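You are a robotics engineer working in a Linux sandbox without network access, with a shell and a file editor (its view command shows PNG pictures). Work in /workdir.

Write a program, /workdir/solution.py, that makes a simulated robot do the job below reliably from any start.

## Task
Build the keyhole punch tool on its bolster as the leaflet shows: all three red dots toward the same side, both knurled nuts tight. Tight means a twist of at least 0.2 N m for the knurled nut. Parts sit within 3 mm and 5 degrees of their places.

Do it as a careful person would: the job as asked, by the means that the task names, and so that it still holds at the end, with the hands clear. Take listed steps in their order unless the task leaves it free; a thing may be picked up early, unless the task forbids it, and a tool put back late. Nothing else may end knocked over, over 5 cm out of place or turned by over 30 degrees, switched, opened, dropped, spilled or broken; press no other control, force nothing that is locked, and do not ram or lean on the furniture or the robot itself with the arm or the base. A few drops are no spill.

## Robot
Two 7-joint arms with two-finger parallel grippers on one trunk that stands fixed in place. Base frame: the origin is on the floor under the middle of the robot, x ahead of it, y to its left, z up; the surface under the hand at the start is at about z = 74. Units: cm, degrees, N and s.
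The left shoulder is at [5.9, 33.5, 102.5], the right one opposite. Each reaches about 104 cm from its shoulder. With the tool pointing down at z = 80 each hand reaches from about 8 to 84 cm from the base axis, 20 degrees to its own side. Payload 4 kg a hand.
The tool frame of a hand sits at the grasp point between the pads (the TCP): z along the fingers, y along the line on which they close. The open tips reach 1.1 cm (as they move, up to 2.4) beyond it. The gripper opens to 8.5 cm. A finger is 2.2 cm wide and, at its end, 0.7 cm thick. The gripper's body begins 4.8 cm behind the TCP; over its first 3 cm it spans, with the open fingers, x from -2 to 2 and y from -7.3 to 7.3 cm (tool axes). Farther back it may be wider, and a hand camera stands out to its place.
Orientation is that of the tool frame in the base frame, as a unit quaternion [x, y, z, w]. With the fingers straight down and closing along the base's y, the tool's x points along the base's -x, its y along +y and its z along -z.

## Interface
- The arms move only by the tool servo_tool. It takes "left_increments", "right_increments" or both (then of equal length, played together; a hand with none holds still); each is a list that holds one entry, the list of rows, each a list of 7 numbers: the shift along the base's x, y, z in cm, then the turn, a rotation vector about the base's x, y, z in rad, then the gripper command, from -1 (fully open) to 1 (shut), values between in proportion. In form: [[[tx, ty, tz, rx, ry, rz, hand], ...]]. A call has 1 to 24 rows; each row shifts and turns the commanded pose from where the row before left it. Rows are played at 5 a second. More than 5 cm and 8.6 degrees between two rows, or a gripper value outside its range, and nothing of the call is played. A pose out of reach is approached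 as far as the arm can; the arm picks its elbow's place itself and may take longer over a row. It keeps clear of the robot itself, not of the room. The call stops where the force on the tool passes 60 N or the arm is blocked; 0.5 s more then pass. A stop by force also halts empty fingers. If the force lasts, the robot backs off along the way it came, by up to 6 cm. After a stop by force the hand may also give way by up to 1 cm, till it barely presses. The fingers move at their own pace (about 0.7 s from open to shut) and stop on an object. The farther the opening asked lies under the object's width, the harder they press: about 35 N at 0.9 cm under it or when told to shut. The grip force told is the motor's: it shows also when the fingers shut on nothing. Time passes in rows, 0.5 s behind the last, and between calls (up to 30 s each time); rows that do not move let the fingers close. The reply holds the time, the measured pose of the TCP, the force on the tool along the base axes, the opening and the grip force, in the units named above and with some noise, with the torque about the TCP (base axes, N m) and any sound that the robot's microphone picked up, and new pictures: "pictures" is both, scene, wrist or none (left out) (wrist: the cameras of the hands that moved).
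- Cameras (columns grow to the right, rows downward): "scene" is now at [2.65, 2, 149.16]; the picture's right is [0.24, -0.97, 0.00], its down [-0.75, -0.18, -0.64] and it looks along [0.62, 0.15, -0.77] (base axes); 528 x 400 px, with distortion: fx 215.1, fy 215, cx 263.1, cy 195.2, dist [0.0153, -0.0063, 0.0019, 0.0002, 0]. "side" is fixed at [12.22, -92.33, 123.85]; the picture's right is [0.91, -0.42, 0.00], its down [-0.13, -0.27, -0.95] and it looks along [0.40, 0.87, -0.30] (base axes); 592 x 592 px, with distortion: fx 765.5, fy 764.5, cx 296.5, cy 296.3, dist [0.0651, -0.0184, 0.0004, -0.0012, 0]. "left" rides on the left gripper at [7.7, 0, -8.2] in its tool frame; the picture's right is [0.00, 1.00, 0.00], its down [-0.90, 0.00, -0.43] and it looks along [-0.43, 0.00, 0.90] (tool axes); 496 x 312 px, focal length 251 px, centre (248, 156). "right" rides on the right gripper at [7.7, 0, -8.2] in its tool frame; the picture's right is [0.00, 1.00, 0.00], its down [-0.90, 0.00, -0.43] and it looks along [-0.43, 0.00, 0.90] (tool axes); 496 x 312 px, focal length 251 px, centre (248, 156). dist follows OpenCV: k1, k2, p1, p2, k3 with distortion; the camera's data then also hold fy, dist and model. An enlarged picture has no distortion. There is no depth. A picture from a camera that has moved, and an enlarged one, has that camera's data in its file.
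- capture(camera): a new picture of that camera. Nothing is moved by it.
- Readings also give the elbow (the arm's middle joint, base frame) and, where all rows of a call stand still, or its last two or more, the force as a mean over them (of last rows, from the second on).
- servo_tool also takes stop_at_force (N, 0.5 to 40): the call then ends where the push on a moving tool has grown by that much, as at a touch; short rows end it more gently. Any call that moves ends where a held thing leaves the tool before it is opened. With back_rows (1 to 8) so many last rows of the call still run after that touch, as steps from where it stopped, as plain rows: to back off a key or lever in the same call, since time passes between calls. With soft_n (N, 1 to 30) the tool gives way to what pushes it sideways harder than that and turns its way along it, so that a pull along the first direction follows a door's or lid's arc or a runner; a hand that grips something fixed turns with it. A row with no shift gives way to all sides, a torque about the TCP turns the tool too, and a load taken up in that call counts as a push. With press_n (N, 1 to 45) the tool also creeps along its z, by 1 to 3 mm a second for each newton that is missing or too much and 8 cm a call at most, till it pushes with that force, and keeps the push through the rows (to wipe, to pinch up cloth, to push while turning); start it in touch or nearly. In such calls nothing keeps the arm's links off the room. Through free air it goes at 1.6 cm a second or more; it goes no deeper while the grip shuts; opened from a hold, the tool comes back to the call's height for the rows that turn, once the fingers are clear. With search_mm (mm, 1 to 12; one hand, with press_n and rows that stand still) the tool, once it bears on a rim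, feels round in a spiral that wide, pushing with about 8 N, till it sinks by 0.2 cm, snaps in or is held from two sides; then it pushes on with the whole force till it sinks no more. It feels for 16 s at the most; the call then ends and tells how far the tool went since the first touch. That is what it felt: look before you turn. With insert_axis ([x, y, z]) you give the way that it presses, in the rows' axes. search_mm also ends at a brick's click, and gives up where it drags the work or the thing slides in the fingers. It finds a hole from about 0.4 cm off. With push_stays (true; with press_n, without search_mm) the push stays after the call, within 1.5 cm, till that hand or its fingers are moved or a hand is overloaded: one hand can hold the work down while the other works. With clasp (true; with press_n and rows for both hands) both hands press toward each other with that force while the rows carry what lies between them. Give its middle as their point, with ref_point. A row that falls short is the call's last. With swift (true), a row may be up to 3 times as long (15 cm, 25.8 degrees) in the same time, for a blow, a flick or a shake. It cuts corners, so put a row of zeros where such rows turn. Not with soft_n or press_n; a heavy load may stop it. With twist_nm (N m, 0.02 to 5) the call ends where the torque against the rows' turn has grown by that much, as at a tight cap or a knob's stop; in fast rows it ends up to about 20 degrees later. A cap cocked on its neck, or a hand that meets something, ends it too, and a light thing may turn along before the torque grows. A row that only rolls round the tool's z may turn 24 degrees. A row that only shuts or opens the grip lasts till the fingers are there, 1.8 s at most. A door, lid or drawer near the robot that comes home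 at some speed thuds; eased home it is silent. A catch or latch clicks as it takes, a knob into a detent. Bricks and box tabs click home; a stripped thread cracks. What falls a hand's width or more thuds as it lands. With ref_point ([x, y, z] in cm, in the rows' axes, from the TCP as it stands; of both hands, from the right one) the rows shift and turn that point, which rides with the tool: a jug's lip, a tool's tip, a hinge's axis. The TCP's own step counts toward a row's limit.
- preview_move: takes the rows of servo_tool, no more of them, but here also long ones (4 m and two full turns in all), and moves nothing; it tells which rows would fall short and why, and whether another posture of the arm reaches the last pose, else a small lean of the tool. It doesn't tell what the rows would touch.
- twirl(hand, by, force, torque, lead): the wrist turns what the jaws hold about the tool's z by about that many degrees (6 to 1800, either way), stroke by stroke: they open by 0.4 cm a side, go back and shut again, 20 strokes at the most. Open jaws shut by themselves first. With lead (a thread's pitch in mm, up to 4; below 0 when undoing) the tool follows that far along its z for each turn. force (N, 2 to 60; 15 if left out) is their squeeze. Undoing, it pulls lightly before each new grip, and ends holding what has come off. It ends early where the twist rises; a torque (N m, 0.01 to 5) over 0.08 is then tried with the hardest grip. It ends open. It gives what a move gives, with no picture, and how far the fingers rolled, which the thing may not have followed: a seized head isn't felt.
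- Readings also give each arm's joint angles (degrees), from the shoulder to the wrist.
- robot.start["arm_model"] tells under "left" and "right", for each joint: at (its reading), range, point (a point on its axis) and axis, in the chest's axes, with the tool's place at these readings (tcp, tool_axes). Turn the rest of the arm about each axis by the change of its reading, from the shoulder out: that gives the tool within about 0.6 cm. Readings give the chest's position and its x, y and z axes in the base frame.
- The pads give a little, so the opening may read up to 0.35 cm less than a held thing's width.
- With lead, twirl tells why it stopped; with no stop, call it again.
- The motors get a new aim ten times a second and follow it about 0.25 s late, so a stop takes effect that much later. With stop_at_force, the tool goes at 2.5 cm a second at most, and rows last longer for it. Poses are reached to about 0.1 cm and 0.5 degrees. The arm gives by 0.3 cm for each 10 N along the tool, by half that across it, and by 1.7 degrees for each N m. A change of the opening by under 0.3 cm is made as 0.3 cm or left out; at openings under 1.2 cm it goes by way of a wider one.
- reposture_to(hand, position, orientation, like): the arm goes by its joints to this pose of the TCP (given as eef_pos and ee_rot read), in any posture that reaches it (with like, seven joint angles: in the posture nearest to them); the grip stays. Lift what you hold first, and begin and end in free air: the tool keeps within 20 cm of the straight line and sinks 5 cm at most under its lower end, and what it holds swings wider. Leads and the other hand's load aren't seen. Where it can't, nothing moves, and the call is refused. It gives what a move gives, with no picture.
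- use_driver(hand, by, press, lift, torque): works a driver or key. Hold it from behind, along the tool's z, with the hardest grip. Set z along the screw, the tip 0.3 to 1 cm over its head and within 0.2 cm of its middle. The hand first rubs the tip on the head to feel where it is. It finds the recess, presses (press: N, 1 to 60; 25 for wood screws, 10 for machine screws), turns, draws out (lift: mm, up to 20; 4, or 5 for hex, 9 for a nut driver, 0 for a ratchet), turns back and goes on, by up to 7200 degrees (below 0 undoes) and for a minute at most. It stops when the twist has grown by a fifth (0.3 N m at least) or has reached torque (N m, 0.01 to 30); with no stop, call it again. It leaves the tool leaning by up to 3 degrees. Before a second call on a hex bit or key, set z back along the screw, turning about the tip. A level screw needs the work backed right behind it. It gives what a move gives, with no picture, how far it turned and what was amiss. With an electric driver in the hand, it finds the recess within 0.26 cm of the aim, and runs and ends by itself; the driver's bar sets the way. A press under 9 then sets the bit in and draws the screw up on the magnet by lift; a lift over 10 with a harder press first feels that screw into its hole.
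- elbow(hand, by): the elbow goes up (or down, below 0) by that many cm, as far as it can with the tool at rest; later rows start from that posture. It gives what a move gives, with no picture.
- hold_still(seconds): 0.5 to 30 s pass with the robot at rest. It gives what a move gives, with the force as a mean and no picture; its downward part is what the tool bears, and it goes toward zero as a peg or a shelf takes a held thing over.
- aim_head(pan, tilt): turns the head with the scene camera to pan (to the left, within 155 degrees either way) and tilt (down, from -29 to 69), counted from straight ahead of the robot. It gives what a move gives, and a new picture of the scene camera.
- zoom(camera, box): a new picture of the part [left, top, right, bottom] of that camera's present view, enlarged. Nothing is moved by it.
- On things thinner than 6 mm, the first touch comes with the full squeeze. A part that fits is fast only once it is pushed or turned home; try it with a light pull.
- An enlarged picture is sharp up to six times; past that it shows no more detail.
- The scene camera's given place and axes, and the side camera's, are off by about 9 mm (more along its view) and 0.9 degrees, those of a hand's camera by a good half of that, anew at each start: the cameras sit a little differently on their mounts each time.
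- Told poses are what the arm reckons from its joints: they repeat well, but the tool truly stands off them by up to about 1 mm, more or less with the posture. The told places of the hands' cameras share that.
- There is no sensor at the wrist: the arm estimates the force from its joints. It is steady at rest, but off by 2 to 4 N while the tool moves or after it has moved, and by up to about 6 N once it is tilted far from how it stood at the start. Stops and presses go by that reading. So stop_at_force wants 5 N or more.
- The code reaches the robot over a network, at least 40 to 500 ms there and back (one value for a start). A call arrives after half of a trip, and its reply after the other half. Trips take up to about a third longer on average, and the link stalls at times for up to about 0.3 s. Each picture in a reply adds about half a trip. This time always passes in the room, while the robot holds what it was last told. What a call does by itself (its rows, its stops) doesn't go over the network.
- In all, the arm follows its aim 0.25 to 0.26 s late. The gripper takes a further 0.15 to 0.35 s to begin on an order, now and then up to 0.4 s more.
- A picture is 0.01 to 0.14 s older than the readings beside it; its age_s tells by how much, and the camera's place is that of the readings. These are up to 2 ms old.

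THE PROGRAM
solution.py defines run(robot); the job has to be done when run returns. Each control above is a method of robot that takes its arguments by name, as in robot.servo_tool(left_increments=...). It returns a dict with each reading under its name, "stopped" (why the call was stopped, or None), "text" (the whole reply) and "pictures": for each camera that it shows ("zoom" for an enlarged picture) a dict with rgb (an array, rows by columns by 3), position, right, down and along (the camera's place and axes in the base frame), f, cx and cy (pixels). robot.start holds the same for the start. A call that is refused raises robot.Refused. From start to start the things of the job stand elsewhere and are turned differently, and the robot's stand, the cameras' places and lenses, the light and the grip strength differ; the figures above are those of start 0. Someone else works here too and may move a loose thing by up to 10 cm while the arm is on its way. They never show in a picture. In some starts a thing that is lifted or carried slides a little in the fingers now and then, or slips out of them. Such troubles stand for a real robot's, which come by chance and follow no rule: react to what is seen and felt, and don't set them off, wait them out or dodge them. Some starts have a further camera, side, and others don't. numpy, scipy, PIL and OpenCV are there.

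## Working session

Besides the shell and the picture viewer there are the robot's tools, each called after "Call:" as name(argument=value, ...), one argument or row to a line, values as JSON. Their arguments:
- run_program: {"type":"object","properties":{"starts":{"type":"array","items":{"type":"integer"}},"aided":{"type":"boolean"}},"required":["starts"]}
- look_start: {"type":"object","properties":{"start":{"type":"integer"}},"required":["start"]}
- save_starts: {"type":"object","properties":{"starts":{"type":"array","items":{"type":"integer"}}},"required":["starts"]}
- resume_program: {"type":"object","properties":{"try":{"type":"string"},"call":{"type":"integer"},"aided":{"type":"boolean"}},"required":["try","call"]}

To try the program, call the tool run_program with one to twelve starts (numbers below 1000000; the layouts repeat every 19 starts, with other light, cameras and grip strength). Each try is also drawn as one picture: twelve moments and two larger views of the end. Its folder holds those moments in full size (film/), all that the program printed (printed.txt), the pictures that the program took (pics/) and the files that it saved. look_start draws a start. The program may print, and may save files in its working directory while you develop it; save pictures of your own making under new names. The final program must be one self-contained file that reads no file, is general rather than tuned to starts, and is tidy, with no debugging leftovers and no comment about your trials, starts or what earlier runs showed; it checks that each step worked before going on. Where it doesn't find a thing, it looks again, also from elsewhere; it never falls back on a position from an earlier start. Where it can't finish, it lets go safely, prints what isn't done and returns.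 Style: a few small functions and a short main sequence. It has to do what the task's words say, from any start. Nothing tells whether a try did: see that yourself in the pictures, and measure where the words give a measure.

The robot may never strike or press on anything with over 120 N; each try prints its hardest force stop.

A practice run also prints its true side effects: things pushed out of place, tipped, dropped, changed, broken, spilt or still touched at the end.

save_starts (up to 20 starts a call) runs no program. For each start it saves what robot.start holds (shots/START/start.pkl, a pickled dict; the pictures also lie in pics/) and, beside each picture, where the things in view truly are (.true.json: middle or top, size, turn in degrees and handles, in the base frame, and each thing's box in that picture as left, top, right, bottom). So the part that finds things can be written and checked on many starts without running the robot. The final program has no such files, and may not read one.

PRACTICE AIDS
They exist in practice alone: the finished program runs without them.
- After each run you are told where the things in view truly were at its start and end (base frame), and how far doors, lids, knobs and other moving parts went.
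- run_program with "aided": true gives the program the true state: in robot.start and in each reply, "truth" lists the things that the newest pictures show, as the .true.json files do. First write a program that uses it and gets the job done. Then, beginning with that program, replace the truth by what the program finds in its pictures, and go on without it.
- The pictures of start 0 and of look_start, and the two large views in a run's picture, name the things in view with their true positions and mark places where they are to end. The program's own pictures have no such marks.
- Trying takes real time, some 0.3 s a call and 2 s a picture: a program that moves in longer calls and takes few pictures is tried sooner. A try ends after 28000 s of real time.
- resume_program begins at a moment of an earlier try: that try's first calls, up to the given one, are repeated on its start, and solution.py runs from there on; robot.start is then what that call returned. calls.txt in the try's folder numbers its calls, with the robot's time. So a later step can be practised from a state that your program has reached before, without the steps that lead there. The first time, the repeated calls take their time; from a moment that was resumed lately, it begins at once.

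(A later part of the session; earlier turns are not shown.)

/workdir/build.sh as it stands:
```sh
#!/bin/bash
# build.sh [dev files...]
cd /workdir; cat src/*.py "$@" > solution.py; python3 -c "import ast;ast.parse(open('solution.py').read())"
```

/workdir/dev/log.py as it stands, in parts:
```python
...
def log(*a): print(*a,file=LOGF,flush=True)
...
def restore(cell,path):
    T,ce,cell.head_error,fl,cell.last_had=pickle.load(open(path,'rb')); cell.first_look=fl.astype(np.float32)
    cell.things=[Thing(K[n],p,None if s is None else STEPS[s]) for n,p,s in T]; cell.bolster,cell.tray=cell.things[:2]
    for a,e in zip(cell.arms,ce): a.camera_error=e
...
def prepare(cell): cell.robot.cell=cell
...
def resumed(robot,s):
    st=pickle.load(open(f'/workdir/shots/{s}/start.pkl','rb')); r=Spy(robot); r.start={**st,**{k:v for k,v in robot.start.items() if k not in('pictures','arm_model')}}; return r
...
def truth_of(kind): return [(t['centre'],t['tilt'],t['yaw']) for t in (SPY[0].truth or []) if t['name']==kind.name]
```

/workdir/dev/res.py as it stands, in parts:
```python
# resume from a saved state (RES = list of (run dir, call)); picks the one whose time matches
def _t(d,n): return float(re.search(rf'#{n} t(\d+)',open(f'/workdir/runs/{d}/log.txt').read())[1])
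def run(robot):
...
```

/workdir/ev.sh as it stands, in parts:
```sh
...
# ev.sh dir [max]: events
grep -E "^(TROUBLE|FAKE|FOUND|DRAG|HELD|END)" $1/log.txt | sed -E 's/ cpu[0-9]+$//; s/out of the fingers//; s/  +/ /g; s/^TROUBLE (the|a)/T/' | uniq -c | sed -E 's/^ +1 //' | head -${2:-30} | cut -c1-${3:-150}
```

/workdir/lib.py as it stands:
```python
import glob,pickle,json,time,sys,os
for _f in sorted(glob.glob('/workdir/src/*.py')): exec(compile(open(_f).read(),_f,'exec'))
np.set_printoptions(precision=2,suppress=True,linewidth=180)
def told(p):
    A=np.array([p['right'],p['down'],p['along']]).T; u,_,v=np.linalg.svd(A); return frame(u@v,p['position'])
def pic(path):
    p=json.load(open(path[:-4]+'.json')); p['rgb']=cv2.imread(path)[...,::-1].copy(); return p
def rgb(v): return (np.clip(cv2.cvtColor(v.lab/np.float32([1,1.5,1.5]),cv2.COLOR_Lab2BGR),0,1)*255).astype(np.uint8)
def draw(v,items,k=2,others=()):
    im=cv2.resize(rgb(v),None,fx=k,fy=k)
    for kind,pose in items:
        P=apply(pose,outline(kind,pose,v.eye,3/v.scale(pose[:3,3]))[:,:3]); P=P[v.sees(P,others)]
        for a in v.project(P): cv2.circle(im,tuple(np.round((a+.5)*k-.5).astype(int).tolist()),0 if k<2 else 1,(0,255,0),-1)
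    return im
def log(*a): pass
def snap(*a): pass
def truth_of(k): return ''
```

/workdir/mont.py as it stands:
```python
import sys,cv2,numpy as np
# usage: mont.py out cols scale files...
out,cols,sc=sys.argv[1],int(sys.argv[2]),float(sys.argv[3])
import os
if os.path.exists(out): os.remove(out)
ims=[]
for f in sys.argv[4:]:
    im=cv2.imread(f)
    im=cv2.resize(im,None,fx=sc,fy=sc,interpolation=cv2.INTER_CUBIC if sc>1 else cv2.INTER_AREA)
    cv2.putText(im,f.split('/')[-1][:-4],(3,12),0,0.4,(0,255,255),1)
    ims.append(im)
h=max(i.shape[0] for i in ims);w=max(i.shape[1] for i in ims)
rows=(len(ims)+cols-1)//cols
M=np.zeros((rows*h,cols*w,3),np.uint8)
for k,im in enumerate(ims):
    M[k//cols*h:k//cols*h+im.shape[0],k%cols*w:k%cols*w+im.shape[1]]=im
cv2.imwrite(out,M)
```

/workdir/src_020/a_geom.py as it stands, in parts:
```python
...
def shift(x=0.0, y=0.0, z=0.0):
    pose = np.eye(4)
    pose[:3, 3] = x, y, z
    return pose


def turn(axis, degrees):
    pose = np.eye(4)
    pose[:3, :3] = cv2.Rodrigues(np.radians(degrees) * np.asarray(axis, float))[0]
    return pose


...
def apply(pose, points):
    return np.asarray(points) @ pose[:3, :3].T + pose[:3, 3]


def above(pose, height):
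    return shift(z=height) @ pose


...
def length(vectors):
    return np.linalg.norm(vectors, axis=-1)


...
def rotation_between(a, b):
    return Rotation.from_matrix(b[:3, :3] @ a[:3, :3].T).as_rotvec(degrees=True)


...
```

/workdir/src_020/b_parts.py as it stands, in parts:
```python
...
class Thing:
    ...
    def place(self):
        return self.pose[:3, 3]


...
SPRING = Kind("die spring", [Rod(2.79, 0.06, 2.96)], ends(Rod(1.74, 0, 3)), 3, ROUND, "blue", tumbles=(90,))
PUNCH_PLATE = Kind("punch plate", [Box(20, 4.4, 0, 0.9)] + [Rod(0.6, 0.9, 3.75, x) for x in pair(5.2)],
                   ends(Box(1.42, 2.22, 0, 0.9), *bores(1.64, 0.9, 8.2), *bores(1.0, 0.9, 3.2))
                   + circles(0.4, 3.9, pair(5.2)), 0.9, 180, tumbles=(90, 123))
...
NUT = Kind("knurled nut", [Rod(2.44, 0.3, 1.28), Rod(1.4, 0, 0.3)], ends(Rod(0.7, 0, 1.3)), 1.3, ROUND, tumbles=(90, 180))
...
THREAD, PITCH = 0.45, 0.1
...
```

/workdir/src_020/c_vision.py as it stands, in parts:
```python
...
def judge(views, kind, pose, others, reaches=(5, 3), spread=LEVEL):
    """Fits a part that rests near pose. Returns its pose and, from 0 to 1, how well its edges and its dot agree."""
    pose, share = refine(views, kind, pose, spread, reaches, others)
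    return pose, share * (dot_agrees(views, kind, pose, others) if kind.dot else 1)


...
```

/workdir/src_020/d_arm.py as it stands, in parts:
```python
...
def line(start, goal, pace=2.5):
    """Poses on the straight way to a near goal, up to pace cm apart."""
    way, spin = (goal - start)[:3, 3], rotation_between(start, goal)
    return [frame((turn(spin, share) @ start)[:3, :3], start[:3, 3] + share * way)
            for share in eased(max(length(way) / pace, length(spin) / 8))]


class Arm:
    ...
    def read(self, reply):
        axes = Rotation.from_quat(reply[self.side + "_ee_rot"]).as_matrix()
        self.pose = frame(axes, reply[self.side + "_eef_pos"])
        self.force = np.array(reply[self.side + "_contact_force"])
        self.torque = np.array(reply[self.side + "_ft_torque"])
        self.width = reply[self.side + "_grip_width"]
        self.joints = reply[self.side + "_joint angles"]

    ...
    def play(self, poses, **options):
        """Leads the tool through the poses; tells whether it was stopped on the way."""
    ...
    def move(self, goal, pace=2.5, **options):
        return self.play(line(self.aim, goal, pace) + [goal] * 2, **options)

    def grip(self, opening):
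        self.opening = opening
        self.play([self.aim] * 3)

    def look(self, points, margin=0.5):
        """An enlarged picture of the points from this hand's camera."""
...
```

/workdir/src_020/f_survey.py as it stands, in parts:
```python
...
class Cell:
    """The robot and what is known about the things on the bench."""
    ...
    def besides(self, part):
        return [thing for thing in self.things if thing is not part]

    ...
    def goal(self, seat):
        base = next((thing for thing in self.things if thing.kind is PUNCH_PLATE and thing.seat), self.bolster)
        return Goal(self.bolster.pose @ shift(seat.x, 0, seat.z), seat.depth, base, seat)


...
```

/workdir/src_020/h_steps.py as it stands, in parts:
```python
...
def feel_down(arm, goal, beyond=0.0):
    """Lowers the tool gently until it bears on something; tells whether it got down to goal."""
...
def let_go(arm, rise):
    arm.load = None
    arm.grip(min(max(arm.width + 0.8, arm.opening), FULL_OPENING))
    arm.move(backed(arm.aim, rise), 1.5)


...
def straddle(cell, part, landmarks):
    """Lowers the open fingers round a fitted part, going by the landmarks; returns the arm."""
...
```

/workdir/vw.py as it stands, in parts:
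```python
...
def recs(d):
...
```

View /tmp/m.jpg

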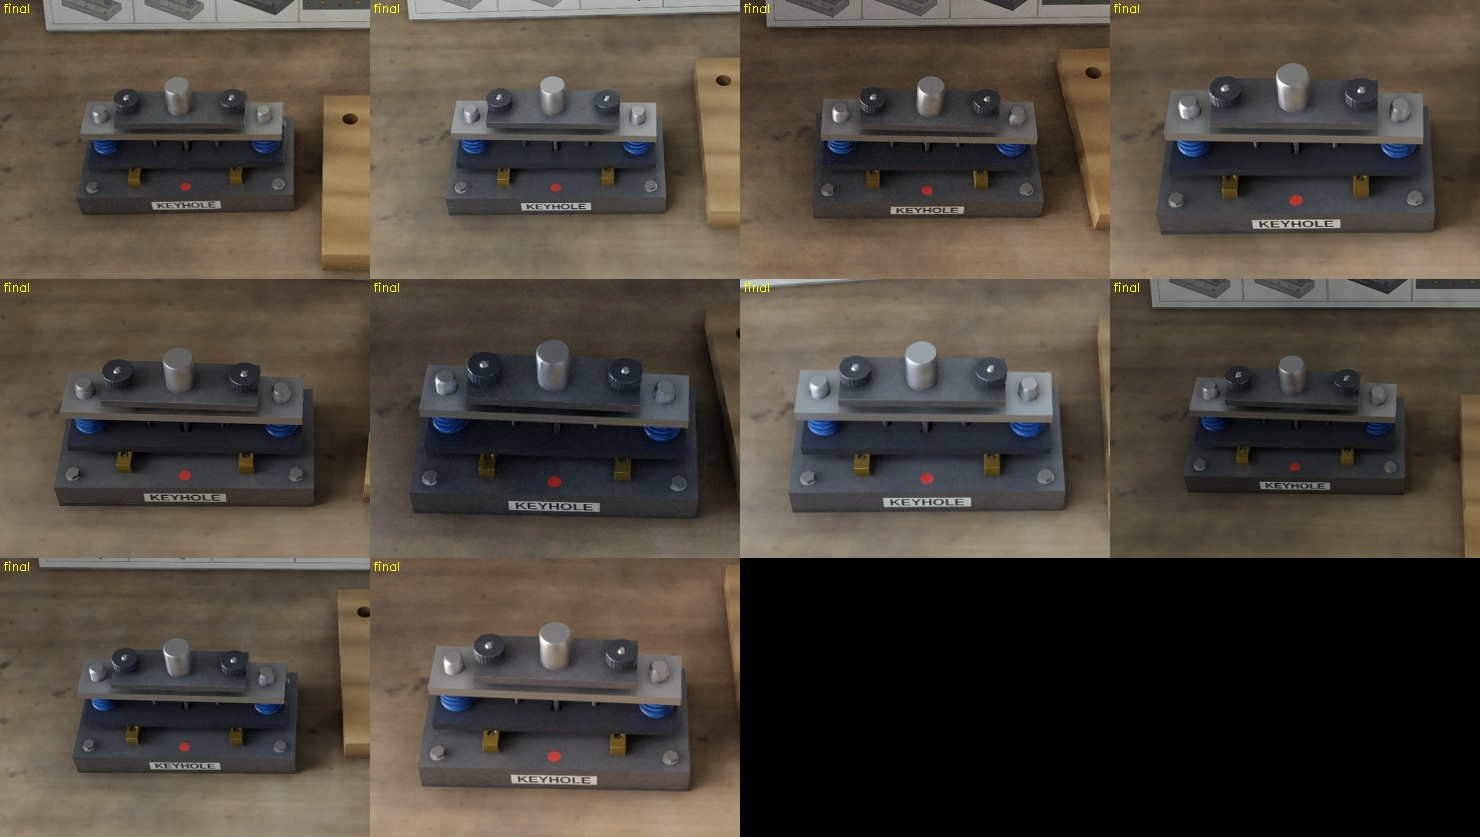

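```bash
cd /workdir; for s in 38 39 40 41 42 43 44 45 46 47; do echo -n "$s: "; grep ^nut runs/020_start$s/log.txt | sed -E 's/^nut \[[^]]*\] (.)[a-z]* ([0-9]+)[.0]* ?/\1\2/; s/the twist at.*/=T/; s/it turns too.*about ([0-9.]+).*/=\1/' | tr '\n' ' '; echo; done; grep twirl runs/020_start42/log.txt | head -6 | cut -c1-420; grep -m1 -A3 "FOUND knurled" runs/020_start42/log.txt | cut -c1-100;  grep -E "^===== knurled" runs/020_start42/log.txt
```

```text
38: l1620 l2254=0.35 l900=0.38 l194=T l825=0.39 
39: l1610 r2240=T l492=T r88=T l10=T 
40: r1620 r2748=0.38 r387=0.23 r1484 r206=0.38 r1361=0.36 r786=T r254=0.38 
41: r1620 l2244=0.33 r435=0.23 r410=0.32 l384=0.35 r719=0.31 l598=0.31 
42: l1620 l2261=0.28 l444=0.25 l1440 l1440 l625=0.29 l1440 l1440 l320=0.28 l1440 l1165=0.28 l1040=0.31 l1440 l1277=0.36 l564=0.30 l1364=0.32 l605=0.30 
43: l1620 r2231=T l571=T r264=T l29=T 
44: l1620 r2250=T l503=T r361=T l17=T 
45: l1610 l2215=T l427=0.29 l210=T l27=T 
46: l1620 l3060 l190=T l407=T l1104=T l657=T 
47: l1620 r2250=T l570=T r275=T l208=T 
  #395 t921 twirl l0 {'by': 1620.0, 'lead': 1.0, 'torque': 0.4} p[57.94, 4.48, 87.1] F[-2.7, -1.0, 1.0] T[0.24, -0.24, -0.14] w3.76 fingers rolled: 900.0 | strokes: 6
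  #396 t981 twirl l0 {'by': 720.0, 'lead': 1.0, 'torque': 0.4} p[57.95, 4.41, 87.01] F[-0.4, -0.4, 2.5] T[0.31, 0.13, -0.22] w3.76 fingers rolled: 720.0 | strokes: 5
  #403 t1060 twirl l0 {'by': 1800, 'lead': 1.0, 'torque': 0.4} p[58.01, 14.81, 87.27] F[-0.7, 0.0, 2.2] T[0.19, -0.02, 0.04] w3.81 fingers rolled: 900.0 | strokes: 6
  #404 t1132 twirl l0 {'by': 1800, 'lead': 1.0, 'torque': 0.4} p[58.01, 14.84, 87.11] F[-1.3, 1.5, -0.3] T[0.05, -0.14, -0.16] w3.76 fingers rolled: 900.0 | strokes: 6
  #405 t1187 twirl l0 {'by': 1260.0, 'lead': 1.0, 'torque': 0.4} p[57.92, 14.84, 87.0] F[-0.1, 1.2, 0.6] T[0.04, 0.03, 0.0] w3.72 fingers rolled: 461.0 | strokes: 5 | stopped: it turns too hard, or the strokes slip, at about 0.28 N m
  #411 t1246 twirl l0 {'by': 1440.0, 'lead': 1.0, 'torque': 0.4} p[58.04, 4.53, 86.94] F[0.0, 1.6, 1.6] T[0.04, -0.06, 0.0] w3.76 fingers rolled: 444.0 | strokes: 5 | stopped: it turns too hard, or the strokes slip, at about 0.25 N m
FOUND knurled nut [ 61.74 -25.27  77.49] [ 0. -0. -1.] 0.83 []
===== knurled nut aside [42.54  6.54 75.62] right 11.9 2.4 up -1.0 0.0 lean -45 45
  #323 t716 servo r20  p[61.92, -26.1, 87.43] F[0.5, 0.3, -0.8] T[0.25, 0.01, -0.05] w8.48 
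look1 [-0.01 -0.   -0.  ] [-0.03 -0.01 -0.  ] 0.64
===== knurled nut to seat [57.99 14.7  84.65] right 2.6 2.5 up 1.0 1.0 lean 8 7
===== knurled nut aside [42.54  6.54 75.62] right 11.9 2.4 up -1.0 0.0 lean -45 45
===== knurled nut aside [43.   7.  74.4] left 12.4 2.4 up 0.0 1.0 lean 45 -45
===== knurled nut to seat [57.99 14.7  84.65] left 0.5 2.5 up 1.0 1.0 lean 0 0
===== knurled nut to seat [58.    4.3  84.65] right 0.6 2.5 up 1.0 1.0 lean 0 0
```

```bash
cd /workdir; grep -n -E "^(calib|TROUBLE)" runs/020_start38/log.txt | cut -c1-200; head -12 runs/020_start38/log.txt | cut -c1-70; ls runs/020_start38/pics/*.png | head -14 | tr '\n' ' '; python3 mont.py /tmp/m.jpg 4 0.6 $(ls runs/020_start38/pics/*zoom.png | head -8)
```

```text
10:TROUBLE the hand's camera does not show the bolster cpu4
20:TROUBLE the hand's camera does not show the bolster cpu8
28:calib left 5 [-0.05 -0.68  0.21 -0.12  0.01 -0.43  0.71 -0.75  0.    0.   -0.   -0.9 ] [68.  14.6 74. ] -89.95378032895114
37:calib right 5 [-0.01 -0.48 -0.31 -0.09 -0.13  0.39  0.06 -0.04 -0.   -0.   -0.    0.06] [67.95 14.54 74.  ] -89.89293814612199
  #1 t7 repos l0  p[44.18, 35.97, 111.06] F[-2.5, -2.0, 2.8] T[0.36, -
  #2 t15 repos r0  p[43.91, -36.83, 111.01] F[0.2, 1.2, -0.3] T[-0.09,
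  #10 t23 servo l14  p[26.89, 29.77, 96.02] F[-1.8, 0.8, 4.0] T[0.01, 
  #12 t29 servo l24  p[23.64, 23.45, 90.05] F[-2.2, -0.4, 0.5] T[0.19,
  #13 t29 servo l1  p[23.64, 23.45, 90.06] F[-2.3, -0.4, 0.6] T[0.19, 
  #15 t35 servo l24  p[23.66, 23.6, 90.09] F[-1.3, -2.0, 2.5] T[0.36, 
  #17 t40 servo l24  p[23.63, 23.59, 89.92] F[-2.2, 0.1, 0.5] T[-0.05,
  #19 t46 servo l24  p[20.36, 17.31, 95.99] F[-0.4, -0.3, 0.6] T[0.28,
  #20 t47 servo l1  p[20.36, 17.31, 95.99] F[-0.4, -0.3, 0.5] T[0.29, 
TROUBLE the hand's camera does not show the bolster cpu4
  #22 t50 repos l0  p[44.25, 36.01, 110.96] F[-1.1, 0.1, 1.5] T[0.02, 
  #23 t50 repos r0  p[43.91, -36.82, 111.0] F[0.3, 0.8, 0.0] T[0.0, 0.
runs/020_start38/pics/000_left.png runs/020_start38/pics/000_right.png runs/020_start38/pics/000_scene.png runs/020_start38/pics/000_side.png runs/020_start38/pics/005_scene.png runs/020_start38/pics/006_zoom.png runs/020_start38/pics/007_zoom.png runs/020_start38/pics/008_zoom.png runs/020_start38/pics/009_zoom.png runs/020_start38/pics/010_zoom.png runs/020_start38/pics/011_zoom.png runs/020_start38/pics/014_zoom.png runs/020_start38/pics/018_zoom.png runs/020_start38/pics/021_zoom.png 
```

View /tmp/m.jpg

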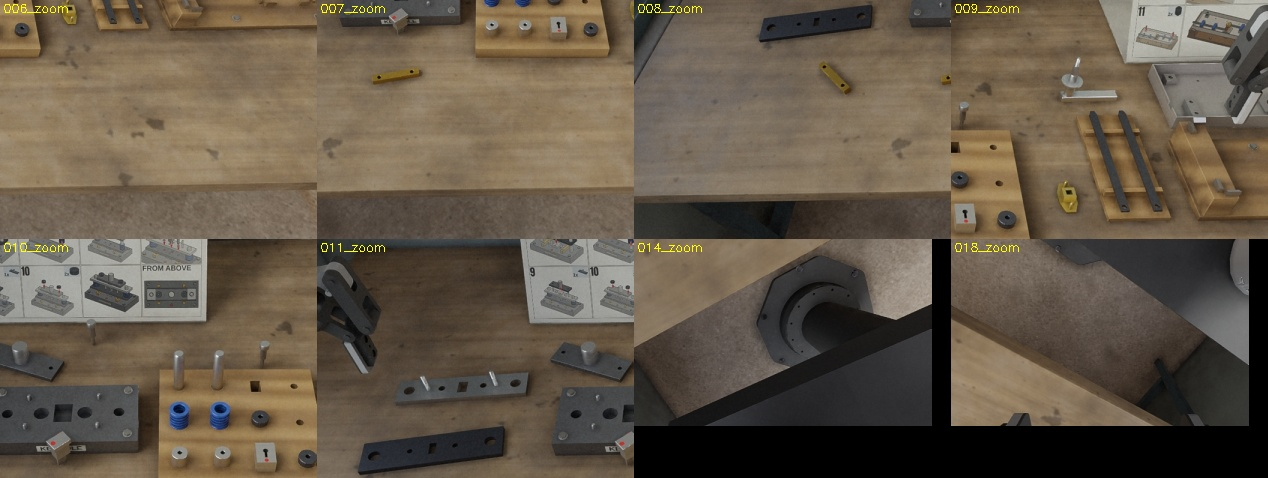

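```bash
cd /workdir; ls runs/020_start42/state* | sed 's/.*state//' | sort -n | tr '\n' ' ' | tail -c 130; grep -A3 "#411 " runs/020_start42/log.txt | cut -c1-100
cat > dev/e6.py <<'E'

def tr(cell,arm,*kinds):
    arm.look(cell.bolster.place[None]+10*Z,14); return [truth_of(k) for k in kinds]
def tz(arm,n=1):
    out=[]
    for _ in range(n): arm.read(arm.robot.hold_still(seconds=1)); out.append(arm.torque[2])
    return np.array(out)
def roll(arm,deg,step=3): n=int(abs(deg)/step); arm.play([arm.aim@turn(Z,deg*(i+1)/n) for i in range(n)])
def run(robot):
    robot=resumed(robot,4); cell=Cell(robot); prepare(cell); restore(cell,'/workdir/runs/020_start42/state'+str(max(n for n in (int(f.split('state')[-1][:-4]) for f in __import__('glob').glob('/workdir/runs/020_start42/state*')) if n<413))+'.pkl')
    for a in cell.arms: a.opening=a.width
    nuts=[t for t in cell.things if t.kind is NUT]
    for nut in nuts: nut.pose=above(nut.pose,-THREAD)
    for nut in nuts:
        arm=straddle(cell,nut,[nut,cell.goal(nut.seat).base]); log('X nut',nut.place,arm.side,tr(cell,arm,NUT))
        for i in range(3):
            roll(arm,12); a=tz(arm,3); arm.grip(0); b=tz(arm); g=robot.last[arm.side+'_gripper_force']; roll(arm,15); c=tz(arm,3); arm.grip(3.5); d=tz(arm,2); roll(arm,-27,9)
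            log('X free',a,'shut',b,g,'turned',c,'open',d,tr(cell,arm,NUT))
        roll(arm,-12); a=tz(arm,2); arm.grip(0); L=[]
        for i in range(12): roll(arm,-2,1); L.append(tz(arm)[0])
        arm.grip(3.5); log('X loosen',a,np.array(L),tr(cell,arm,NUT))
        roll(arm,6); a=tz(arm,2); arm.grip(0); L=[]
        for i in range(15): roll(arm,2,1); L.append(tz(arm)[0])
        arm.grip(3.5); log('X tighten',a,np.array(L),tr(cell,arm,NUT))
        for q in (.4,.4,.3,.3):
            r=robot.twirl(hand=arm.side,by=300,force=60,lead=0.01,torque=q); arm.read(r); arm.aim=arm.pose; log('X twirl',q,r['fingers rolled'],r['stopped'],tr(cell,arm,NUT))
        arm.aim,arm.opening=arm.pose,max(arm.width,arm.opening); arm.move(above(arm.aim,5),1.5); arm.move(arm.aim@turn(Z,-arm.roll_sense*arm.joints[-1]))
    plate=cell.goal(nuts[0].seat).base
    arm=straddle(cell,plate,[cell.bolster]); home=arm.aim; log('X plate',tr(cell,arm,PUNCH_PLATE,NUT,SPRING))
    for deg in (0,1.5,3,4.5):
        arm.grip(3.4); arm.play([arm.aim]*5); arm.play([turn(Z,0)@home@turn(Z,-deg*k/4) for k in (1,2,3,4,4,4)]); t=tz(arm); w=arm.width; arm.grip(5.4); arm.move(above(home,7))
        v=arm.look(apply(plate.pose,PUNCH_PLATE.hull),1); p,s=judge([v],PUNCH_PLATE,plate.pose,cell.besides(plate))
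        log('X square',deg,t,w,(p-plate.pose)[:3,3],rotation_between(plate.pose,p),round(s,2),tr(cell,arm,PUNCH_PLATE,NUT,SPRING)); feel_down(arm,home)
    let_go(arm,9)
E
./build.sh dev/log.py dev/e6.py
```

```text
l 357.pkl 372.pkl 390.pkl 421.pkl 432.pkl 439.pkl 450.pkl 464.pkl 475.pkl 483.pkl 494.pkl 507.pkl 538.pkl 560.pkl 578.pkl 610.pkl   #411 t1246 twirl l0 {'by': 1440.0, 'lead': 1.0, 'torque': 0.4} p[58.04, 4.53, 86.94] F[0.0, 1.6, 1
nut [58.   4.3 84.2] left 444.0 it turns too hard, or the strokes slip, at about 0.25 N m
  #412 t1248 servo l8  p[58.05, 4.51, 91.97] F[-2.1, 0.7, -1.0] T[0.23, -0.19, -0.07] w3.76 
  #413 t1252 servo l17  p[58.02, 4.57, 91.99] F[-0.4, 0.1, 1.0] T[0.19, -0.02, 0.1] w3.76 
```

Call:
resume_program(
  try="020_start42",
  call=413,
  aided=true,
)

```text
start 42: the program ran to its end; ended at 1891 s after 292 calls; force stops 0; side effects: none; picture: runs/021_start42/film.png
truly, at the start (base frame, cm): keyhole die middle [54.9, -20.6, 77.9], turned -97.0 degrees; keyhole punch middle [83.8, -14.2, 76.5], turned -116.0 degrees; stripper plate middle [47.0, 33.0, 74.4], turned 121.0 degrees; punch plate middle [61.8, 32.7, 75.9], turned 105.0 degrees; shank plate middle [75.9, 44.7, 75.9], turned -97.0 degrees; guide pillar middle [70.5, -10.8, 79.0], turned -97.0 degrees; round die middle [56.2, -9.1, 77.9], turned -97.0 degrees; stock guide middle [73.6, 28.6, 74.5], turned 144.0 degrees; die spring middle [63.4, -9.9, 78.3], turned -97.0 degrees; round punch middle [42.8, -2.4, 76.5], turned -18.0 degrees; guide pillar middle [69.9, -16.5, 79.0], turned -97.0 degrees; round die middle [55.6, -14.8, 77.9], turned -97.0 degrees; stock guide middle [70.5, 9.2, 74.5], turned -45.0 degrees; die spring middle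 [62.7, -15.7, 78.3], turned -97.0 degrees; round punch middle [38.7, -12.7, 76.5], turned 119.0 degrees; knurled nut middle [54.2, -26.4, 77.4], turned -97.0 degrees
truly, at the end (base frame, cm): keyhole die middle [58.0, 9.5, 76.5], turned -90.0 degrees; keyhole punch middle [58.0, 9.6, 80.9], turned -89.0 degrees; stripper plate middle [58.0, 9.6, 78.3], turned 90.0 degrees; punch plate middle [58.0, 9.6, 83.6], turned 92.0 degrees; shank plate middle [58.0, 9.7, 85.3], turned 91.0 degrees; guide pillar middle [57.9, 17.8, 79.1], turned -78.0 degrees; round die middle [58.0, 12.7, 76.5], turned -150.0 degrees; stock guide middle [58.0, 14.7, 77.3], turned 90.0 degrees; die spring middle [57.9, 17.8, 80.2], turned -74.0 degrees; round punch middle [57.9, 12.8, 80.9], turned -47.0 degrees; guide pillar middle [58.1, 1.4, 79.1], turned -78.0 degrees; round die middle [58.0, 6.3, 76.5], turned -30.0 degrees; stock guide middle [58.0, 4.3, 77.3], turned -90.0 degrees; die spring middle [58.1, 1.4, 80.2], turned -93.0 degrees; round punch middle [58.1, 6.4, 80.9], turned 106.0 degrees; knurled nut middle [58.2, 4.4, 84.8], turned -54.0 degrees
```

```bash
cd /workdir; grep ^X runs/021_start42/log.txt | cut -c1-260
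```

```text
X nut [58.   4.3 84.2] left [[([57.9, 4.4, 84.9], 0, -31.0)]]
X free [0.13 0.12 0.12] shut [0.13] 21.2 turned [0.04 0.03 0.01] open [-0.04 -0.05] [[([57.9, 4.5, 84.9], 0, -39.0)]]
X free [-0.01  0.   -0.02] shut [-0.06] 21.0 turned [-0.05 -0.06 -0.07] open [-0.14 -0.14] [[([58.0, 4.5, 84.9], 0, -39.0)]]
X free [-0.09 -0.09 -0.1 ] shut [-0.12] 19.9 turned [0.07 0.07 0.04] open [0.01 0.01] [[([58.0, 4.5, 84.9], 0, -40.0)]]
X loosen [0.02 0.03] [ 0.02  0.03  0.06  0.02  0.   -0.08 -0.01  0.   -0.09  0.04  0.07  0.06] [[([58.0, 4.5, 84.9], 0, -36.0)]]
X tighten [0.01 0.  ] [ 0.05  0.    0.03  0.06 -0.02  0.    0.09  0.   -0.01  0.09  0.09  0.08  0.06 -0.01 -0.03] [[([58.0, 4.5, 84.9], 0, -42.0)]]
X twirl 0.4 300.0 None [[([57.8, 4.5, 84.8], 0, -51.0)]]
X twirl 0.4 300.0 None [[([57.8, 4.4, 84.8], 0, -53.0)]]
X twirl 0.3 300.0 None [[([57.8, 4.4, 84.8], 0, -56.0)]]
X twirl 0.3 300.0 None [[([57.8, 4.5, 84.8], 0, -57.0)]]
X nut [57.99 14.7  84.2 ] left [[([57.8, 4.5, 84.8], 0, -57.0)]]
X free [-0.19 -0.19 -0.21] shut [-0.3] 21.1 turned [0.18 0.17 0.14] open [-0.02 -0.03] [[([57.9, 4.5, 84.8], 0, -57.0)]]
X free [-0.05 -0.05 -0.04] shut [-0.12] 20.9 turned [0.14 0.12 0.1 ] open [0.03 0.04] [[([57.9, 4.5, 84.8], 0, -57.0)]]
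X free [0.08 0.06 0.07] shut [0.03] 20.9 turned [0.12 0.1  0.06] open [-0.02 -0.02] [[([57.9, 4.5, 84.8], 0, -57.0)]]
X loosen [-0.02 -0.01] [-0.12 -0.16 -0.19 -0.25 -0.16 -0.13 -0.14 -0.09 -0.17 -0.1  -0.06 -0.06] [[([57.9, 4.5, 84.8], 0, -57.0)]]
X tighten [-0.03 -0.03] [-0.11 -0.07 -0.06 -0.02 -0.1   0.07 -0.03  0.09  0.01  0.09  0.02  0.03  0.   -0.06 -0.03] [[([57.9, 4.5, 84.8], 0, -57.0)]]
X twirl 0.4 300.0 None [[([57.9, 4.5, 84.8], 0, -57.0)]]
X twirl 0.4 300.0 None [[([57.9, 4.5, 84.8], 0, -57.0)]]
X twirl 0.3 300.0 None [[([57.9, 4.5, 84.8], 0, -57.0)]]
X twirl 0.3 300.0 None [[([57.9, 4.5, 84.8], 0, -57.0)]]
X plate [[([58.0, 9.7, 83.6], 0, 89.0)], [([57.9, 4.5, 84.8], 0, -57.0)], [([58.1, 17.8, 80.2], 0, -76.0), ([57.9, 1.4, 80.2], 0, -95.0)]]
X square 0 [-0.19] 4.44 [0.09 0.23 0.  ] [ 0.01  0.01 -1.15] 0.66 [[([58.0, 9.7, 83.6], 0, 89.0)], [([57.9, 4.5, 84.8], 0, -57.0)], [([58.1, 17.8, 80.2], 0, -76.0), ([57.9, 1.4, 80.2], 0, -95.0)]]
X square 1.5 [-0.45] 4.44 [0.1 0.2 0. ] [-0.    0.    0.17] 0.65 [[([58.0, 9.7, 83.6], 0, 90.0)], [([58.1, 4.5, 84.8], 0, -56.0)], [([58.1, 17.8, 80.2], 0, -75.0), ([58.0, 1.4, 80.2], 0, -94.0)]]
X square 3 [-0.55] 4.4 [0.05 0.17 0.01] [0.01 0.   1.66] 0.65 [[([58.0, 9.7, 83.6], 0, 92.0)], [([58.2, 4.5, 84.8], 0, -54.0)], [([57.9, 17.8, 80.2], 0, -74.0), ([58.1, 1.4, 80.2], 0, -93.0)]]
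X square 4.5 [-0.54] 4.44 [0.03 0.16 0.  ] [-0.01  0.    1.79] 0.64 [[([58.0, 9.6, 83.6], 0, 92.0)], [([58.2, 4.4, 84.8], 0, -54.0)], [([57.9, 17.8, 80.2], 0, -74.0), ([58.1, 1.4, 80.2], 0, -93.0)]]
```

```bash
cd /workdir; cat > n1.py <<'E'
from vw import *
import re
END={'020_start38':(-91,58.2,-19.7,-74),'020_start39':(-90,59.3,-31,-142),'020_start40':(-88,55.3,-41.7,-45),'020_start41':(-100,50.6,-31,-74),'020_start42':(-97,54.2,-26.4,-77),'020_start43':(-83,57.6,-30,-130),'020_start44':(-92,53.2,-30.5,-141),'020_start45':(-90,50.7,-27.6,-76),'020_start46':(-88,58.5,-21.6,-38),'020_start47':(-88,59.1,-31.5,-140),'018_start17':(-86,60.4,-31.1,-140),'019_start1':(-90,59.3,-31,-62)}
for d,(y0,x,y,y1) in END.items():
    R=[r for r in recs('runs/'+d) if r['items'][0][0]=='knurled nut']
    i=[i for i,r in enumerate(R) if r['name']=='look2' and length(r['items'][0][1][:2,3]-(x,y))<.5]
    if not i: print(d,'none'); continue
    a=R[i[-1]]; b=[r for r in R[i[-1]:] if r['name']=='done'][0]
    placed=y0+rotation_between(a['fingers'][0][1],b['fingers'][0][1])[2]; pl=b['items'][0][1][:3,3]
    L=[l for l in open(f'runs/{d}/log.txt') if l.startswith('nut')]
    mine=[abs(float(re.findall(r'-?[\d.]+',l)[1])-pl[1])<2 for l in L]
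    seq=[re.sub(r'^nut \[[^]]*\] (.)[a-z]* (\d+)[.0]* ?',r'\2',l.strip()) for l,m in zip(L,mine) if m]
    seq=[re.sub(r'it turns too.*about ([\d.]+).*',r'=\1',re.sub('the twist.*','=T',s)) for s in seq]
    print(d,'first' if mine[0] else 'second','cw',round((placed-y1)%360),' '.join(seq))
E
python3 n1.py
```

```text
020_start38 first cw 359 1620 900=0.38 825=0.39
020_start39 second cw 82 2240=T 88=T
020_start40 first cw 0 1620 387=0.23 1484 206=0.38 786=T
020_start41 first cw 360 1620 435=0.23 410=0.32 719=0.31
020_start42 first cw 2 1620 444=0.25 1440 1440 320=0.28 1040=0.31 564=0.30 605=0.30
020_start43 second cw 70 2231=T 264=T
020_start44 second cw 81 2250=T 361=T
020_start45 first cw 1 1610 427=0.29 27=T
020_start46 first cw 339 1620 407=T 657=T
020_start47 second cw 81 2250=T 275=T
018_start17 second cw 81 2250=T 10=T
019_start1 first cw 3 1610 496=T 45=T
```

```bash
cd /workdir
python3 - <<'E'
s=open('/workdir/dev/e6.py').read()
s=s[:s.index("    for nut in nuts:\n        arm=straddle")]+'''    nut=nuts[1]
    arm=straddle(cell,nut,[nut,cell.goal(nut.seat).base]); home=arm.aim
    def trial(q,step,n):
        a=arm.pose; st=arm.play([arm.aim@turn(Z,step*(i+1)) for i in range(n)],twist_nm=q); return f"{-rotation_between(a,arm.pose)[2]:.0f}" if st else '-'
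    for step,n in ((3,10),(15,6)):
      for shut in (0,1):
        for q in ((.05,.1,.15,.2,.3) if not shut else (.1,.15,.2,.25,.3,.35,.4,.5)):
            out=[]
            for i in range(4):
                arm.opening=3.5; arm.move(home@turn(Z,-60+20*i))
                if shut: arm.grip(0); arm.play([arm.aim]*4)
                t0=arm.torque[2]; r=trial(q,step,n); out.append(f'{r}({arm.torque[2]-t0:.2f})')
                if shut: arm.grip(3.5)
            log('X',step,'shut' if shut else 'free',q,*out)
    arm.move(home)
    for f,q in ((15,.1),(15,.2),(15,.3),(15,.5),(15,.5),(60,.1),(60,.15),(60,.2),(60,.25),(60,.3),(60,.5),(60,.5),(5,.5),(5,.5)):
        r=robot.twirl(hand=arm.side,by=900,force=f,lead=0.01,torque=q); arm.read(r); log('X twirl',f,q,r['fingers rolled'],r['strokes'],r['stopped'])
    arm.aim=arm.pose; let_go(arm,9)
'''
open('/workdir/dev/e7.py','w').write(s)
E
./build.sh dev/log.py dev/e7.py
```

```text
(no output)
```

Call:
resume_program(
  try="020_start42",
  call=413,
  aided=true,
)

```text
start 42: the program ran to its end; ended at 2237 s after 420 calls; force stops 0; side effects: none; picture: runs/022_start42/film.png
truly, at the start (base frame, cm): keyhole die middle [54.9, -20.6, 77.9], turned -97.0 degrees; keyhole punch middle [83.8, -14.2, 76.5], turned -116.0 degrees; stripper plate middle [47.0, 33.0, 74.4], turned 121.0 degrees; punch plate middle [61.8, 32.7, 75.9], turned 105.0 degrees; shank plate middle [75.9, 44.7, 75.9], turned -97.0 degrees; guide pillar middle [70.5, -10.8, 79.0], turned -97.0 degrees; round die middle [56.2, -9.1, 77.9], turned -97.0 degrees; stock guide middle [73.6, 28.6, 74.5], turned 144.0 degrees; die spring middle [63.4, -9.9, 78.3], turned -97.0 degrees; round punch middle [42.8, -2.4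, 76.5], turned -18.0 degrees; guide pillar middle [69.9, -16.5, 79.0], turned -97.0 degrees; round die middle [55.6, -14.8, 77.9], turned -97.0 degrees; stock guide middle [70.5, 9.2, 74.5], turned -45.0 degrees; die spring middle [62.7, -15.7, 78.3], turned -97.0 degrees; round punch middle [38.7, -12.7, 76.5], turned 119.0 degrees; knurled nut middle [54.2, -26.4, 77.4], turned -97.0 degrees
truly, at the end (base frame, cm): keyhole punch middle [58.2, 9.3, 80.9], turned -90.0 degrees; stripper plate middle [58.1, 9.4, 78.3], turned 90.0 degrees; punch plate middle [58.1, 9.3, 83.6], turned 90.0 degrees; shank plate middle [58.1, 9.4, 85.3], turned 90.0 degrees; guide pillar middle [58.0, 17.6, 79.1], turned -79.0 degrees; stock guide middle [58.0, 14.7, 77.3], turned 90.0 degrees; die spring middle [58.1, 17.6, 80.2], turned -74.0 degrees; guide pillar middle [58.1, 1.2, 79.1], turned -79.0 degrees; stock guide middle [58.0, 4.3, 77.3], turned -90.0 degrees; die spring middle [58.1, 1.2, 80.2], turned -94.0 degrees; knurled nut middle [58.1, 4.1, 84.9], turned -28.0 degrees; knurled nut middle [58.1, 14.5, 84.8], turned -26.0 degrees; leaflet middle [91.3, 12.3, 87.3], turned -94.0 degrees; bolt crank middle [54.5, -35.0, 74.8], turned -90.0 degrees; shoot bolt middle [60.7, -42.0, 75.9], turned 0.0 degrees; board of tool parts middle [62.4, -18.6, 75.4], turned -97.0 degrees
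```

```bash
cd /workdir; grep ^X runs/022_start42/log.txt | cut -c1-200; grep -m2 "twist_nm': 0.2" runs/022_start42/log.txt | cut -c1-300;  grep "twist_nm" runs/022_start42/log.txt | grep stopped | tail -1 | cut -c1-400
```

```text
X 3 free 0.05 -(0.01) 4(-0.02) 5(0.11) -(-0.17)
X 3 free 0.1 11(0.18) -(-0.11) 2(0.34) -(-0.01)
X 3 free 0.15 -(-0.03) -(-0.14) -(-0.04) -(0.01)
X 3 free 0.2 -(-0.12) -(0.09) -(-0.13) -(0.12)
X 3 free 0.3 -(0.02) -(0.14) -(-0.12) -(0.08)
X 3 shut 0.1 2(-0.12) 1(-0.02) 9(-0.15) 5(-0.08)
X 3 shut 0.15 17(-0.13) 9(0.10) 5(0.06) 3(-0.13)
X 3 shut 0.2 20(0.06) 1(-0.04) 7(-0.12) 18(0.00)
X 3 shut 0.25 -(-0.03) -(0.13) -(0.18) 25(0.01)
X 3 shut 0.3 16(0.09) -(0.22) -(0.02) -(0.03)
X 3 shut 0.35 -(0.07) -(0.26) -(-0.06) -(0.09)
X 3 shut 0.4 -(0.16) -(0.20) -(0.11) -(-0.06)
X 3 shut 0.5 -(0.16) -(0.15) -(0.16) -(0.16)
X 15 free 0.05 -(-0.08) 8(0.05) 20(0.00) 46(-0.12)
X 15 free 0.1 82(0.07) -(-0.04) -(-0.07) 16(-0.05)
X 15 free 0.15 -(0.11) -(-0.07) -(0.02) -(-0.08)
X 15 free 0.2 32(0.20) -(-0.14) -(0.05) -(-0.11)
X 15 free 0.3 -(0.17) -(-0.17) -(0.12) -(0.22)
X 15 shut 0.1 18(-0.16) 2(-0.03) 6(0.25) 1(0.03)
X 15 shut 0.15 4(-0.32) -(0.10) 8(-0.05) 19(-0.23)
X 15 shut 0.2 19(0.01) 27(-0.18) 8(0.21) 21(0.05)
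X 15 shut 0.25 -(0.07) 9(-0.05) 9(0.06) 51(-0.04)
X 15 shut 0.3 -(0.08) -(0.15) -(0.02) -(0.14)
X 15 shut 0.35 -(-0.06) -(-0.06) -(0.14) 49(0.01)
X 15 shut 0.4 -(-0.01) -(0.11) -(0.01) -(-0.04)
X 15 shut 0.5 -(0.24) -(0.02) -(0.10) -(-0.21)
X twirl 15 0.1 2.0 2 the twist at the wrist rose to the torque asked for
X twirl 15 0.2 1.0 2 the twist at the wrist rose to the torque asked for
X twirl 15 0.3 193.0 4 the twist at the wrist rose to the torque asked for
X twirl 15 0.5 187.0 5 the arm has no room for the strokes
X twirl 15 0.5 217.0 3 the grip shut on nothing
X twirl 60 0.1 0.0 0 the jaws are shut, and hold nothing
X twirl 60 0.15 0.0 0 the jaws are shut, and hold nothing
X twirl 60 0.2 0.0 0 the jaws are shut, and hold nothing
X twirl 60 0.25 0.0 0 the jaws are shut, and hold nothing
X twirl 60 0.3 0.0 0 the jaws are shut, and hold nothing
X twirl 60 0.5 0.0 0 the jaws are shut, and hold nothing
X twirl 60 0.5 0.0 0 the jaws are shut, and hold nothing
X twirl 5 0.5 0.0 0 the jaws are shut, and hold nothing
X twirl 5 0.5 0.0 0 the jaws are shut, and hold nothing
  #29 t1319 servo l10 {'twist_nm': 0.2} p[57.99, 14.88, 86.89] F[0.5, 0.7, 0.8] T[-0.05, 0.33, -0.13] w3.43 
  #31 t1324 servo l10 {'twist_nm': 0.2} p[58.02, 14.83, 86.92] F[-0.7, 0.1, 0.5] T[0.03, 0.08, 0.07] w3.43 
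  #362 t1964 servo l6 {'twist_nm': 0.35} p[58.02, 14.84, 87.0] F[-0.1, 0.7, -0.9] T[0.01, 0.11, -0.03] w2.45 stopped in row 4 (left hand): the torque grew by the amount asked
```

```bash
cd /workdir; grep twirl runs/022_start42/log.txt | grep '#' | sed -n 3,5p | cut -c1-200
python3 - <<'E'
s=open('/workdir/dev/e6.py').read()
s=s[:s.index("    for nut in nuts:\n        arm=straddle")]+'''    nut=nuts[1]
    arm=straddle(cell,nut,[nut,cell.goal(nut.seat).base]); home=arm.aim; ax=home[:3,0]; log('X',home[:3,3],ax)
    gf=lambda:robot.last[arm.side+'_gripper_force']
    def slide(tag,amp,**k):
        out=[]; base=arm.aim
        for d in (amp,-amp,amp,-amp,0):
            g=shift(*(d*ax))@base; g[2,3]=arm.aim[2,3]
            arm.play(line(arm.aim,g,.25),**k); f=arm.force@ax; e=(g-arm.pose)[:3,3]@ax; fz=arm.force[2]; tz(arm); out.append(f'{f:.1f}/{arm.force@ax:.1f}/{e:.2f}/z{fz:.0f}')
        log('X',tag,arm.width,gf(),*out)
    slide('free',.7)
    for o in (2.3,2.0,1.5,0):
        arm.grip(3.5); arm.move(home); arm.grip(o); arm.play([arm.aim]*4); slide(f'grip{o}',.7)
    arm.grip(3.5); arm.move(above(home,.5)); arm.grip(0); arm.play([arm.aim]*4); slide('high',.7)
    arm.grip(3.5); arm.move(above(home,-.25)); arm.grip(0); arm.play([arm.aim]*4); slide('low',.7)
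    arm.grip(3.5); arm.move(above(home,1.6)); arm.grip(1.3); arm.move(above(home,1.0))
    for p in (20,40):
        arm.play([arm.aim]*8,press_n=p); slide(f'press{p}',.6,press_n=p); arm.move(above(home,1.1))
    arm.move(above(home,6)); arm.opening=3.5
    sh=shift(*(cell.bolster.place-nut.place)[:2],0)@home; arm.move(above(sh,6)); arm.move(above(sh,1.2)); arm.grip(0); arm.play([arm.aim]*4); slide('shank',.7)
    let_go(arm,9)
'''
open('/workdir/dev/e8.py','w').write(s)
E
./build.sh dev/log.py dev/e8.py
```

```text
  #407 t2106 twirl l0 {'by': 900, 'force': 15, 'lead': 0.01, 'torque': 0.3} p[58.13, 14.83, 86.57] F[-0.2, -1.2, 0.2] T[0.39, 0.09, 0.0] w3.76 fingers rolled: 193.0 | strokes: 4 | stopped: the twist a
  #408 t2148 twirl l0 {'by': 900, 'force': 15, 'lead': 0.01, 'torque': 0.5} p[58.21, 14.39, 86.58] F[-1.4, -2.2, 1.8] T[0.43, -0.23, 0.24] w2.48 fingers rolled: 187.0 | strokes: 5 | stopped: the arm h
  #409 t2215 twirl l0 {'by': 900, 'force': 15, 'lead': 0.01, 'torque': 0.5} p[58.15, 13.56, 88.98] F[-0.4, 1.1, 0.8] T[0.06, 0.18, 0.05] w0.0 fingers rolled: 217.0 | strokes: 3 | stopped: the grip shu
```

Call:
resume_program(
  try="020_start42",
  call=413,
  aided=true,
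)

```text
start 42: the program ran to its end; ended at 1491 s after 142 calls; force stops 0; side effects: none; picture: runs/023_start42/film.png
truly, at the start (base frame, cm): keyhole die middle [54.9, -20.6, 77.9], turned -97.0 degrees; keyhole punch middle [83.8, -14.2, 76.5], turned -116.0 degrees; stripper plate middle [47.0, 33.0, 74.4], turned 121.0 degrees; punch plate middle [61.8, 32.7, 75.9], turned 105.0 degrees; shank plate middle [75.9, 44.7, 75.9], turned -97.0 degrees; guide pillar middle [70.5, -10.8, 79.0], turned -97.0 degrees; round die middle [56.2, -9.1, 77.9], turned -97.0 degrees; stock guide middle [73.6, 28.6, 74.5], turned 144.0 degrees; die spring middle [63.4, -9.9, 78.3], turned -97.0 degrees; round punch middle [42.8, -2.4, 76.5], turned -18.0 degrees; guide pillar middle [69.9, -16.5, 79.0], turned -97.0 degrees; round die middle [55.6, -14.8, 77.9], turned -97.0 degrees; stock guide middle [70.5, 9.2, 74.5], turned -45.0 degrees; die spring middle [62.7, -15.7, 78.3], turned -97.0 degrees; round punch middle [38.7, -12.7, 76.5], turned 119.0 degrees; knurled nut middle [54.2, -26.4, 77.4], turned -97.0 degrees
truly, at the end (base frame, cm): keyhole punch middle [57.9, 9.6, 80.9], turned -90.0 degrees; stripper plate middle [58.0, 9.6, 78.3], turned 90.0 degrees; punch plate middle [57.9, 9.6, 83.6], turned 90.0 degrees; shank plate middle [57.9, 9.6, 85.3], turned 90.0 degrees; guide pillar middle [58.0, 17.7, 79.1], turned -79.0 degrees; stock guide middle [58.0, 14.7, 77.3], turned 90.0 degrees; die spring middle [57.9, 17.8, 80.2], turned -75.0 degrees; guide pillar middle [58.0, 1.3, 79.1], turned -79.0 degrees; stock guide middle [58.0, 4.3, 77.3], turned -90.0 degrees; die spring middle [57.9, 1.4, 80.2], turned -93.0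 degrees; knurled nut middle [57.9, 4.4, 84.9], turned -31.0 degrees; knurled nut middle [57.9, 14.8, 84.8], turned 14.0 degrees; board of tool parts middle [62.4, -18.6, 75.4], turned -97.0 degrees; leaflet middle [91.3, 12.3, 87.3], turned -94.0 degrees; bolt crank middle [54.5, -35.0, 74.8], turned -90.0 degrees; shoot bolt middle [60.7, -42.0, 75.9], turned 0.0 degrees
```

```bash
cd /workdir; grep ^X runs/023_start42/log.txt | cut -c1-200
```

```text
X [58.02 14.86 86.89] [ 0.96 -0.27  0.  ]
X free 3.43 0.2 -0.4/-0.2/0.09/z1 -0.2/-0.0/0.04/z2 -3.0/-2.7/0.01/z1 -0.4/-0.4/-0.03/z3 -2.2/-2.2/0.02/z1
X grip2.3 2.48 4.6 -5.1/-5.2/0.20/z1 3.9/3.7/-0.11/z1 -4.4/-4.3/0.25/z0 4.2/4.2/-0.15/z1 -4.6/-4.4/0.23/z2
X grip2.0 2.48 20.2 -8.3/-7.9/0.32/z2 6.4/6.3/-0.36/z1 -8.2/-7.9/0.33/z3 6.8/6.7/-0.36/z1 -3.6/-4.2/0.11/z2
X grip1.5 2.48 19.3 -6.7/-6.7/0.25/z3 6.7/6.4/-0.44/z2 -8.1/-7.8/0.32/z4 6.8/6.6/-0.41/z2 -3.4/-4.1/0.05/z2
X grip0 2.48 20.6 -8.6/-8.4/0.28/z2 5.4/5.3/-0.42/z0 -8.0/-7.7/0.34/z2 7.2/7.1/-0.40/z0 -0.5/-1.1/0.03/z0
X high 2.48 21.1 -6.4/-6.1/0.25/z2 7.5/7.3/-0.36/z2 -5.8/-5.6/0.30/z3 7.6/7.2/-0.37/z1 0.8/0.4/0.05/z1
X low 2.48 21.2 -6.0/-5.8/0.32/z2 6.6/6.3/-0.40/z-1 -8.0/-7.9/0.32/z2 6.9/6.6/-0.43/z-0 -1.3/-2.2/0.06/z0
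X press20 1.33 0.1 -10.3/-10.3/0.28/z20 -1.0/-0.5/-0.67/z20 -7.7/-7.5/0.44/z20 2.7/2.7/-0.68/z20 4.6/4.1/0.00/z19
X press40 1.36 0.9 -10.0/-9.7/0.55/z41 -0.1/-0.1/-0.60/z37 -8.9/-8.9/0.53/z41 2.2/2.2/-0.61/z37 1.5/1.2/-0.03/z40
X shank 2.48 20.5 -12.2/-11.7/1.09/z24 7.7/7.9/-0.03/z18 -12.3/-11.7/1.11/z24 7.6/7.5/0.13/z18 -5.9/-5.8/0.77/z22
```

```bash
cd /workdir; python3 - <<'E'
s=open('/workdir/dev/e6.py').read()
s=s[:s.index("    for nut in nuts:\n        arm=straddle")]+'''    nut=nuts[1]
    arm=straddle(cell,nut,[nut,cell.goal(nut.seat).base]); home=arm.aim; ax=home[:3,0]; log('X',home[:3,3],ax)
    gf=lambda:robot.last[arm.side+'_gripper_force']
    def slide(tag,ds):
        out=[]; base=arm.aim
        for d in ds:
            g=shift(*(d*ax))@base
            arm.play(line(arm.aim,g,.25)+[g]*3); x=(arm.pose-base)[:3,3]@ax; out.append(f'{d}:{x:.2f}/{arm.force@ax:.1f}'+(f'/z{arm.force[2]:.0f}' if 'press' in tag else ''))
            if abs(x)>1.0: break
        log('X',tag,arm.width,gf(),*out); arm.move(base)
    for o in (2.3,2.15,0):
      for s in (1,-1):
        arm.grip(3.5); arm.move(home); arm.grip(o); arm.play([arm.aim]*4); slide(f'grip{o}',[s*d for d in (.3,.6,.9,1.2,1.5,1.8,2.1,2.4)])
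    arm.grip(3.5); arm.move(above(home,1.6)); arm.grip(1.3)
    for s in (1,-1):
        arm.move(above(home,1.3)); arm.move(above(home,.3),.3); slide('press',[s*d for d in (.3,.6,.9,1.2,1.5,1.8)])
    arm.move(above(home,6))
'''
open('/workdir/dev/e8.py','w').write(s)
E
./build.sh dev/log.py dev/e8.py
```

```text
(no output)
```

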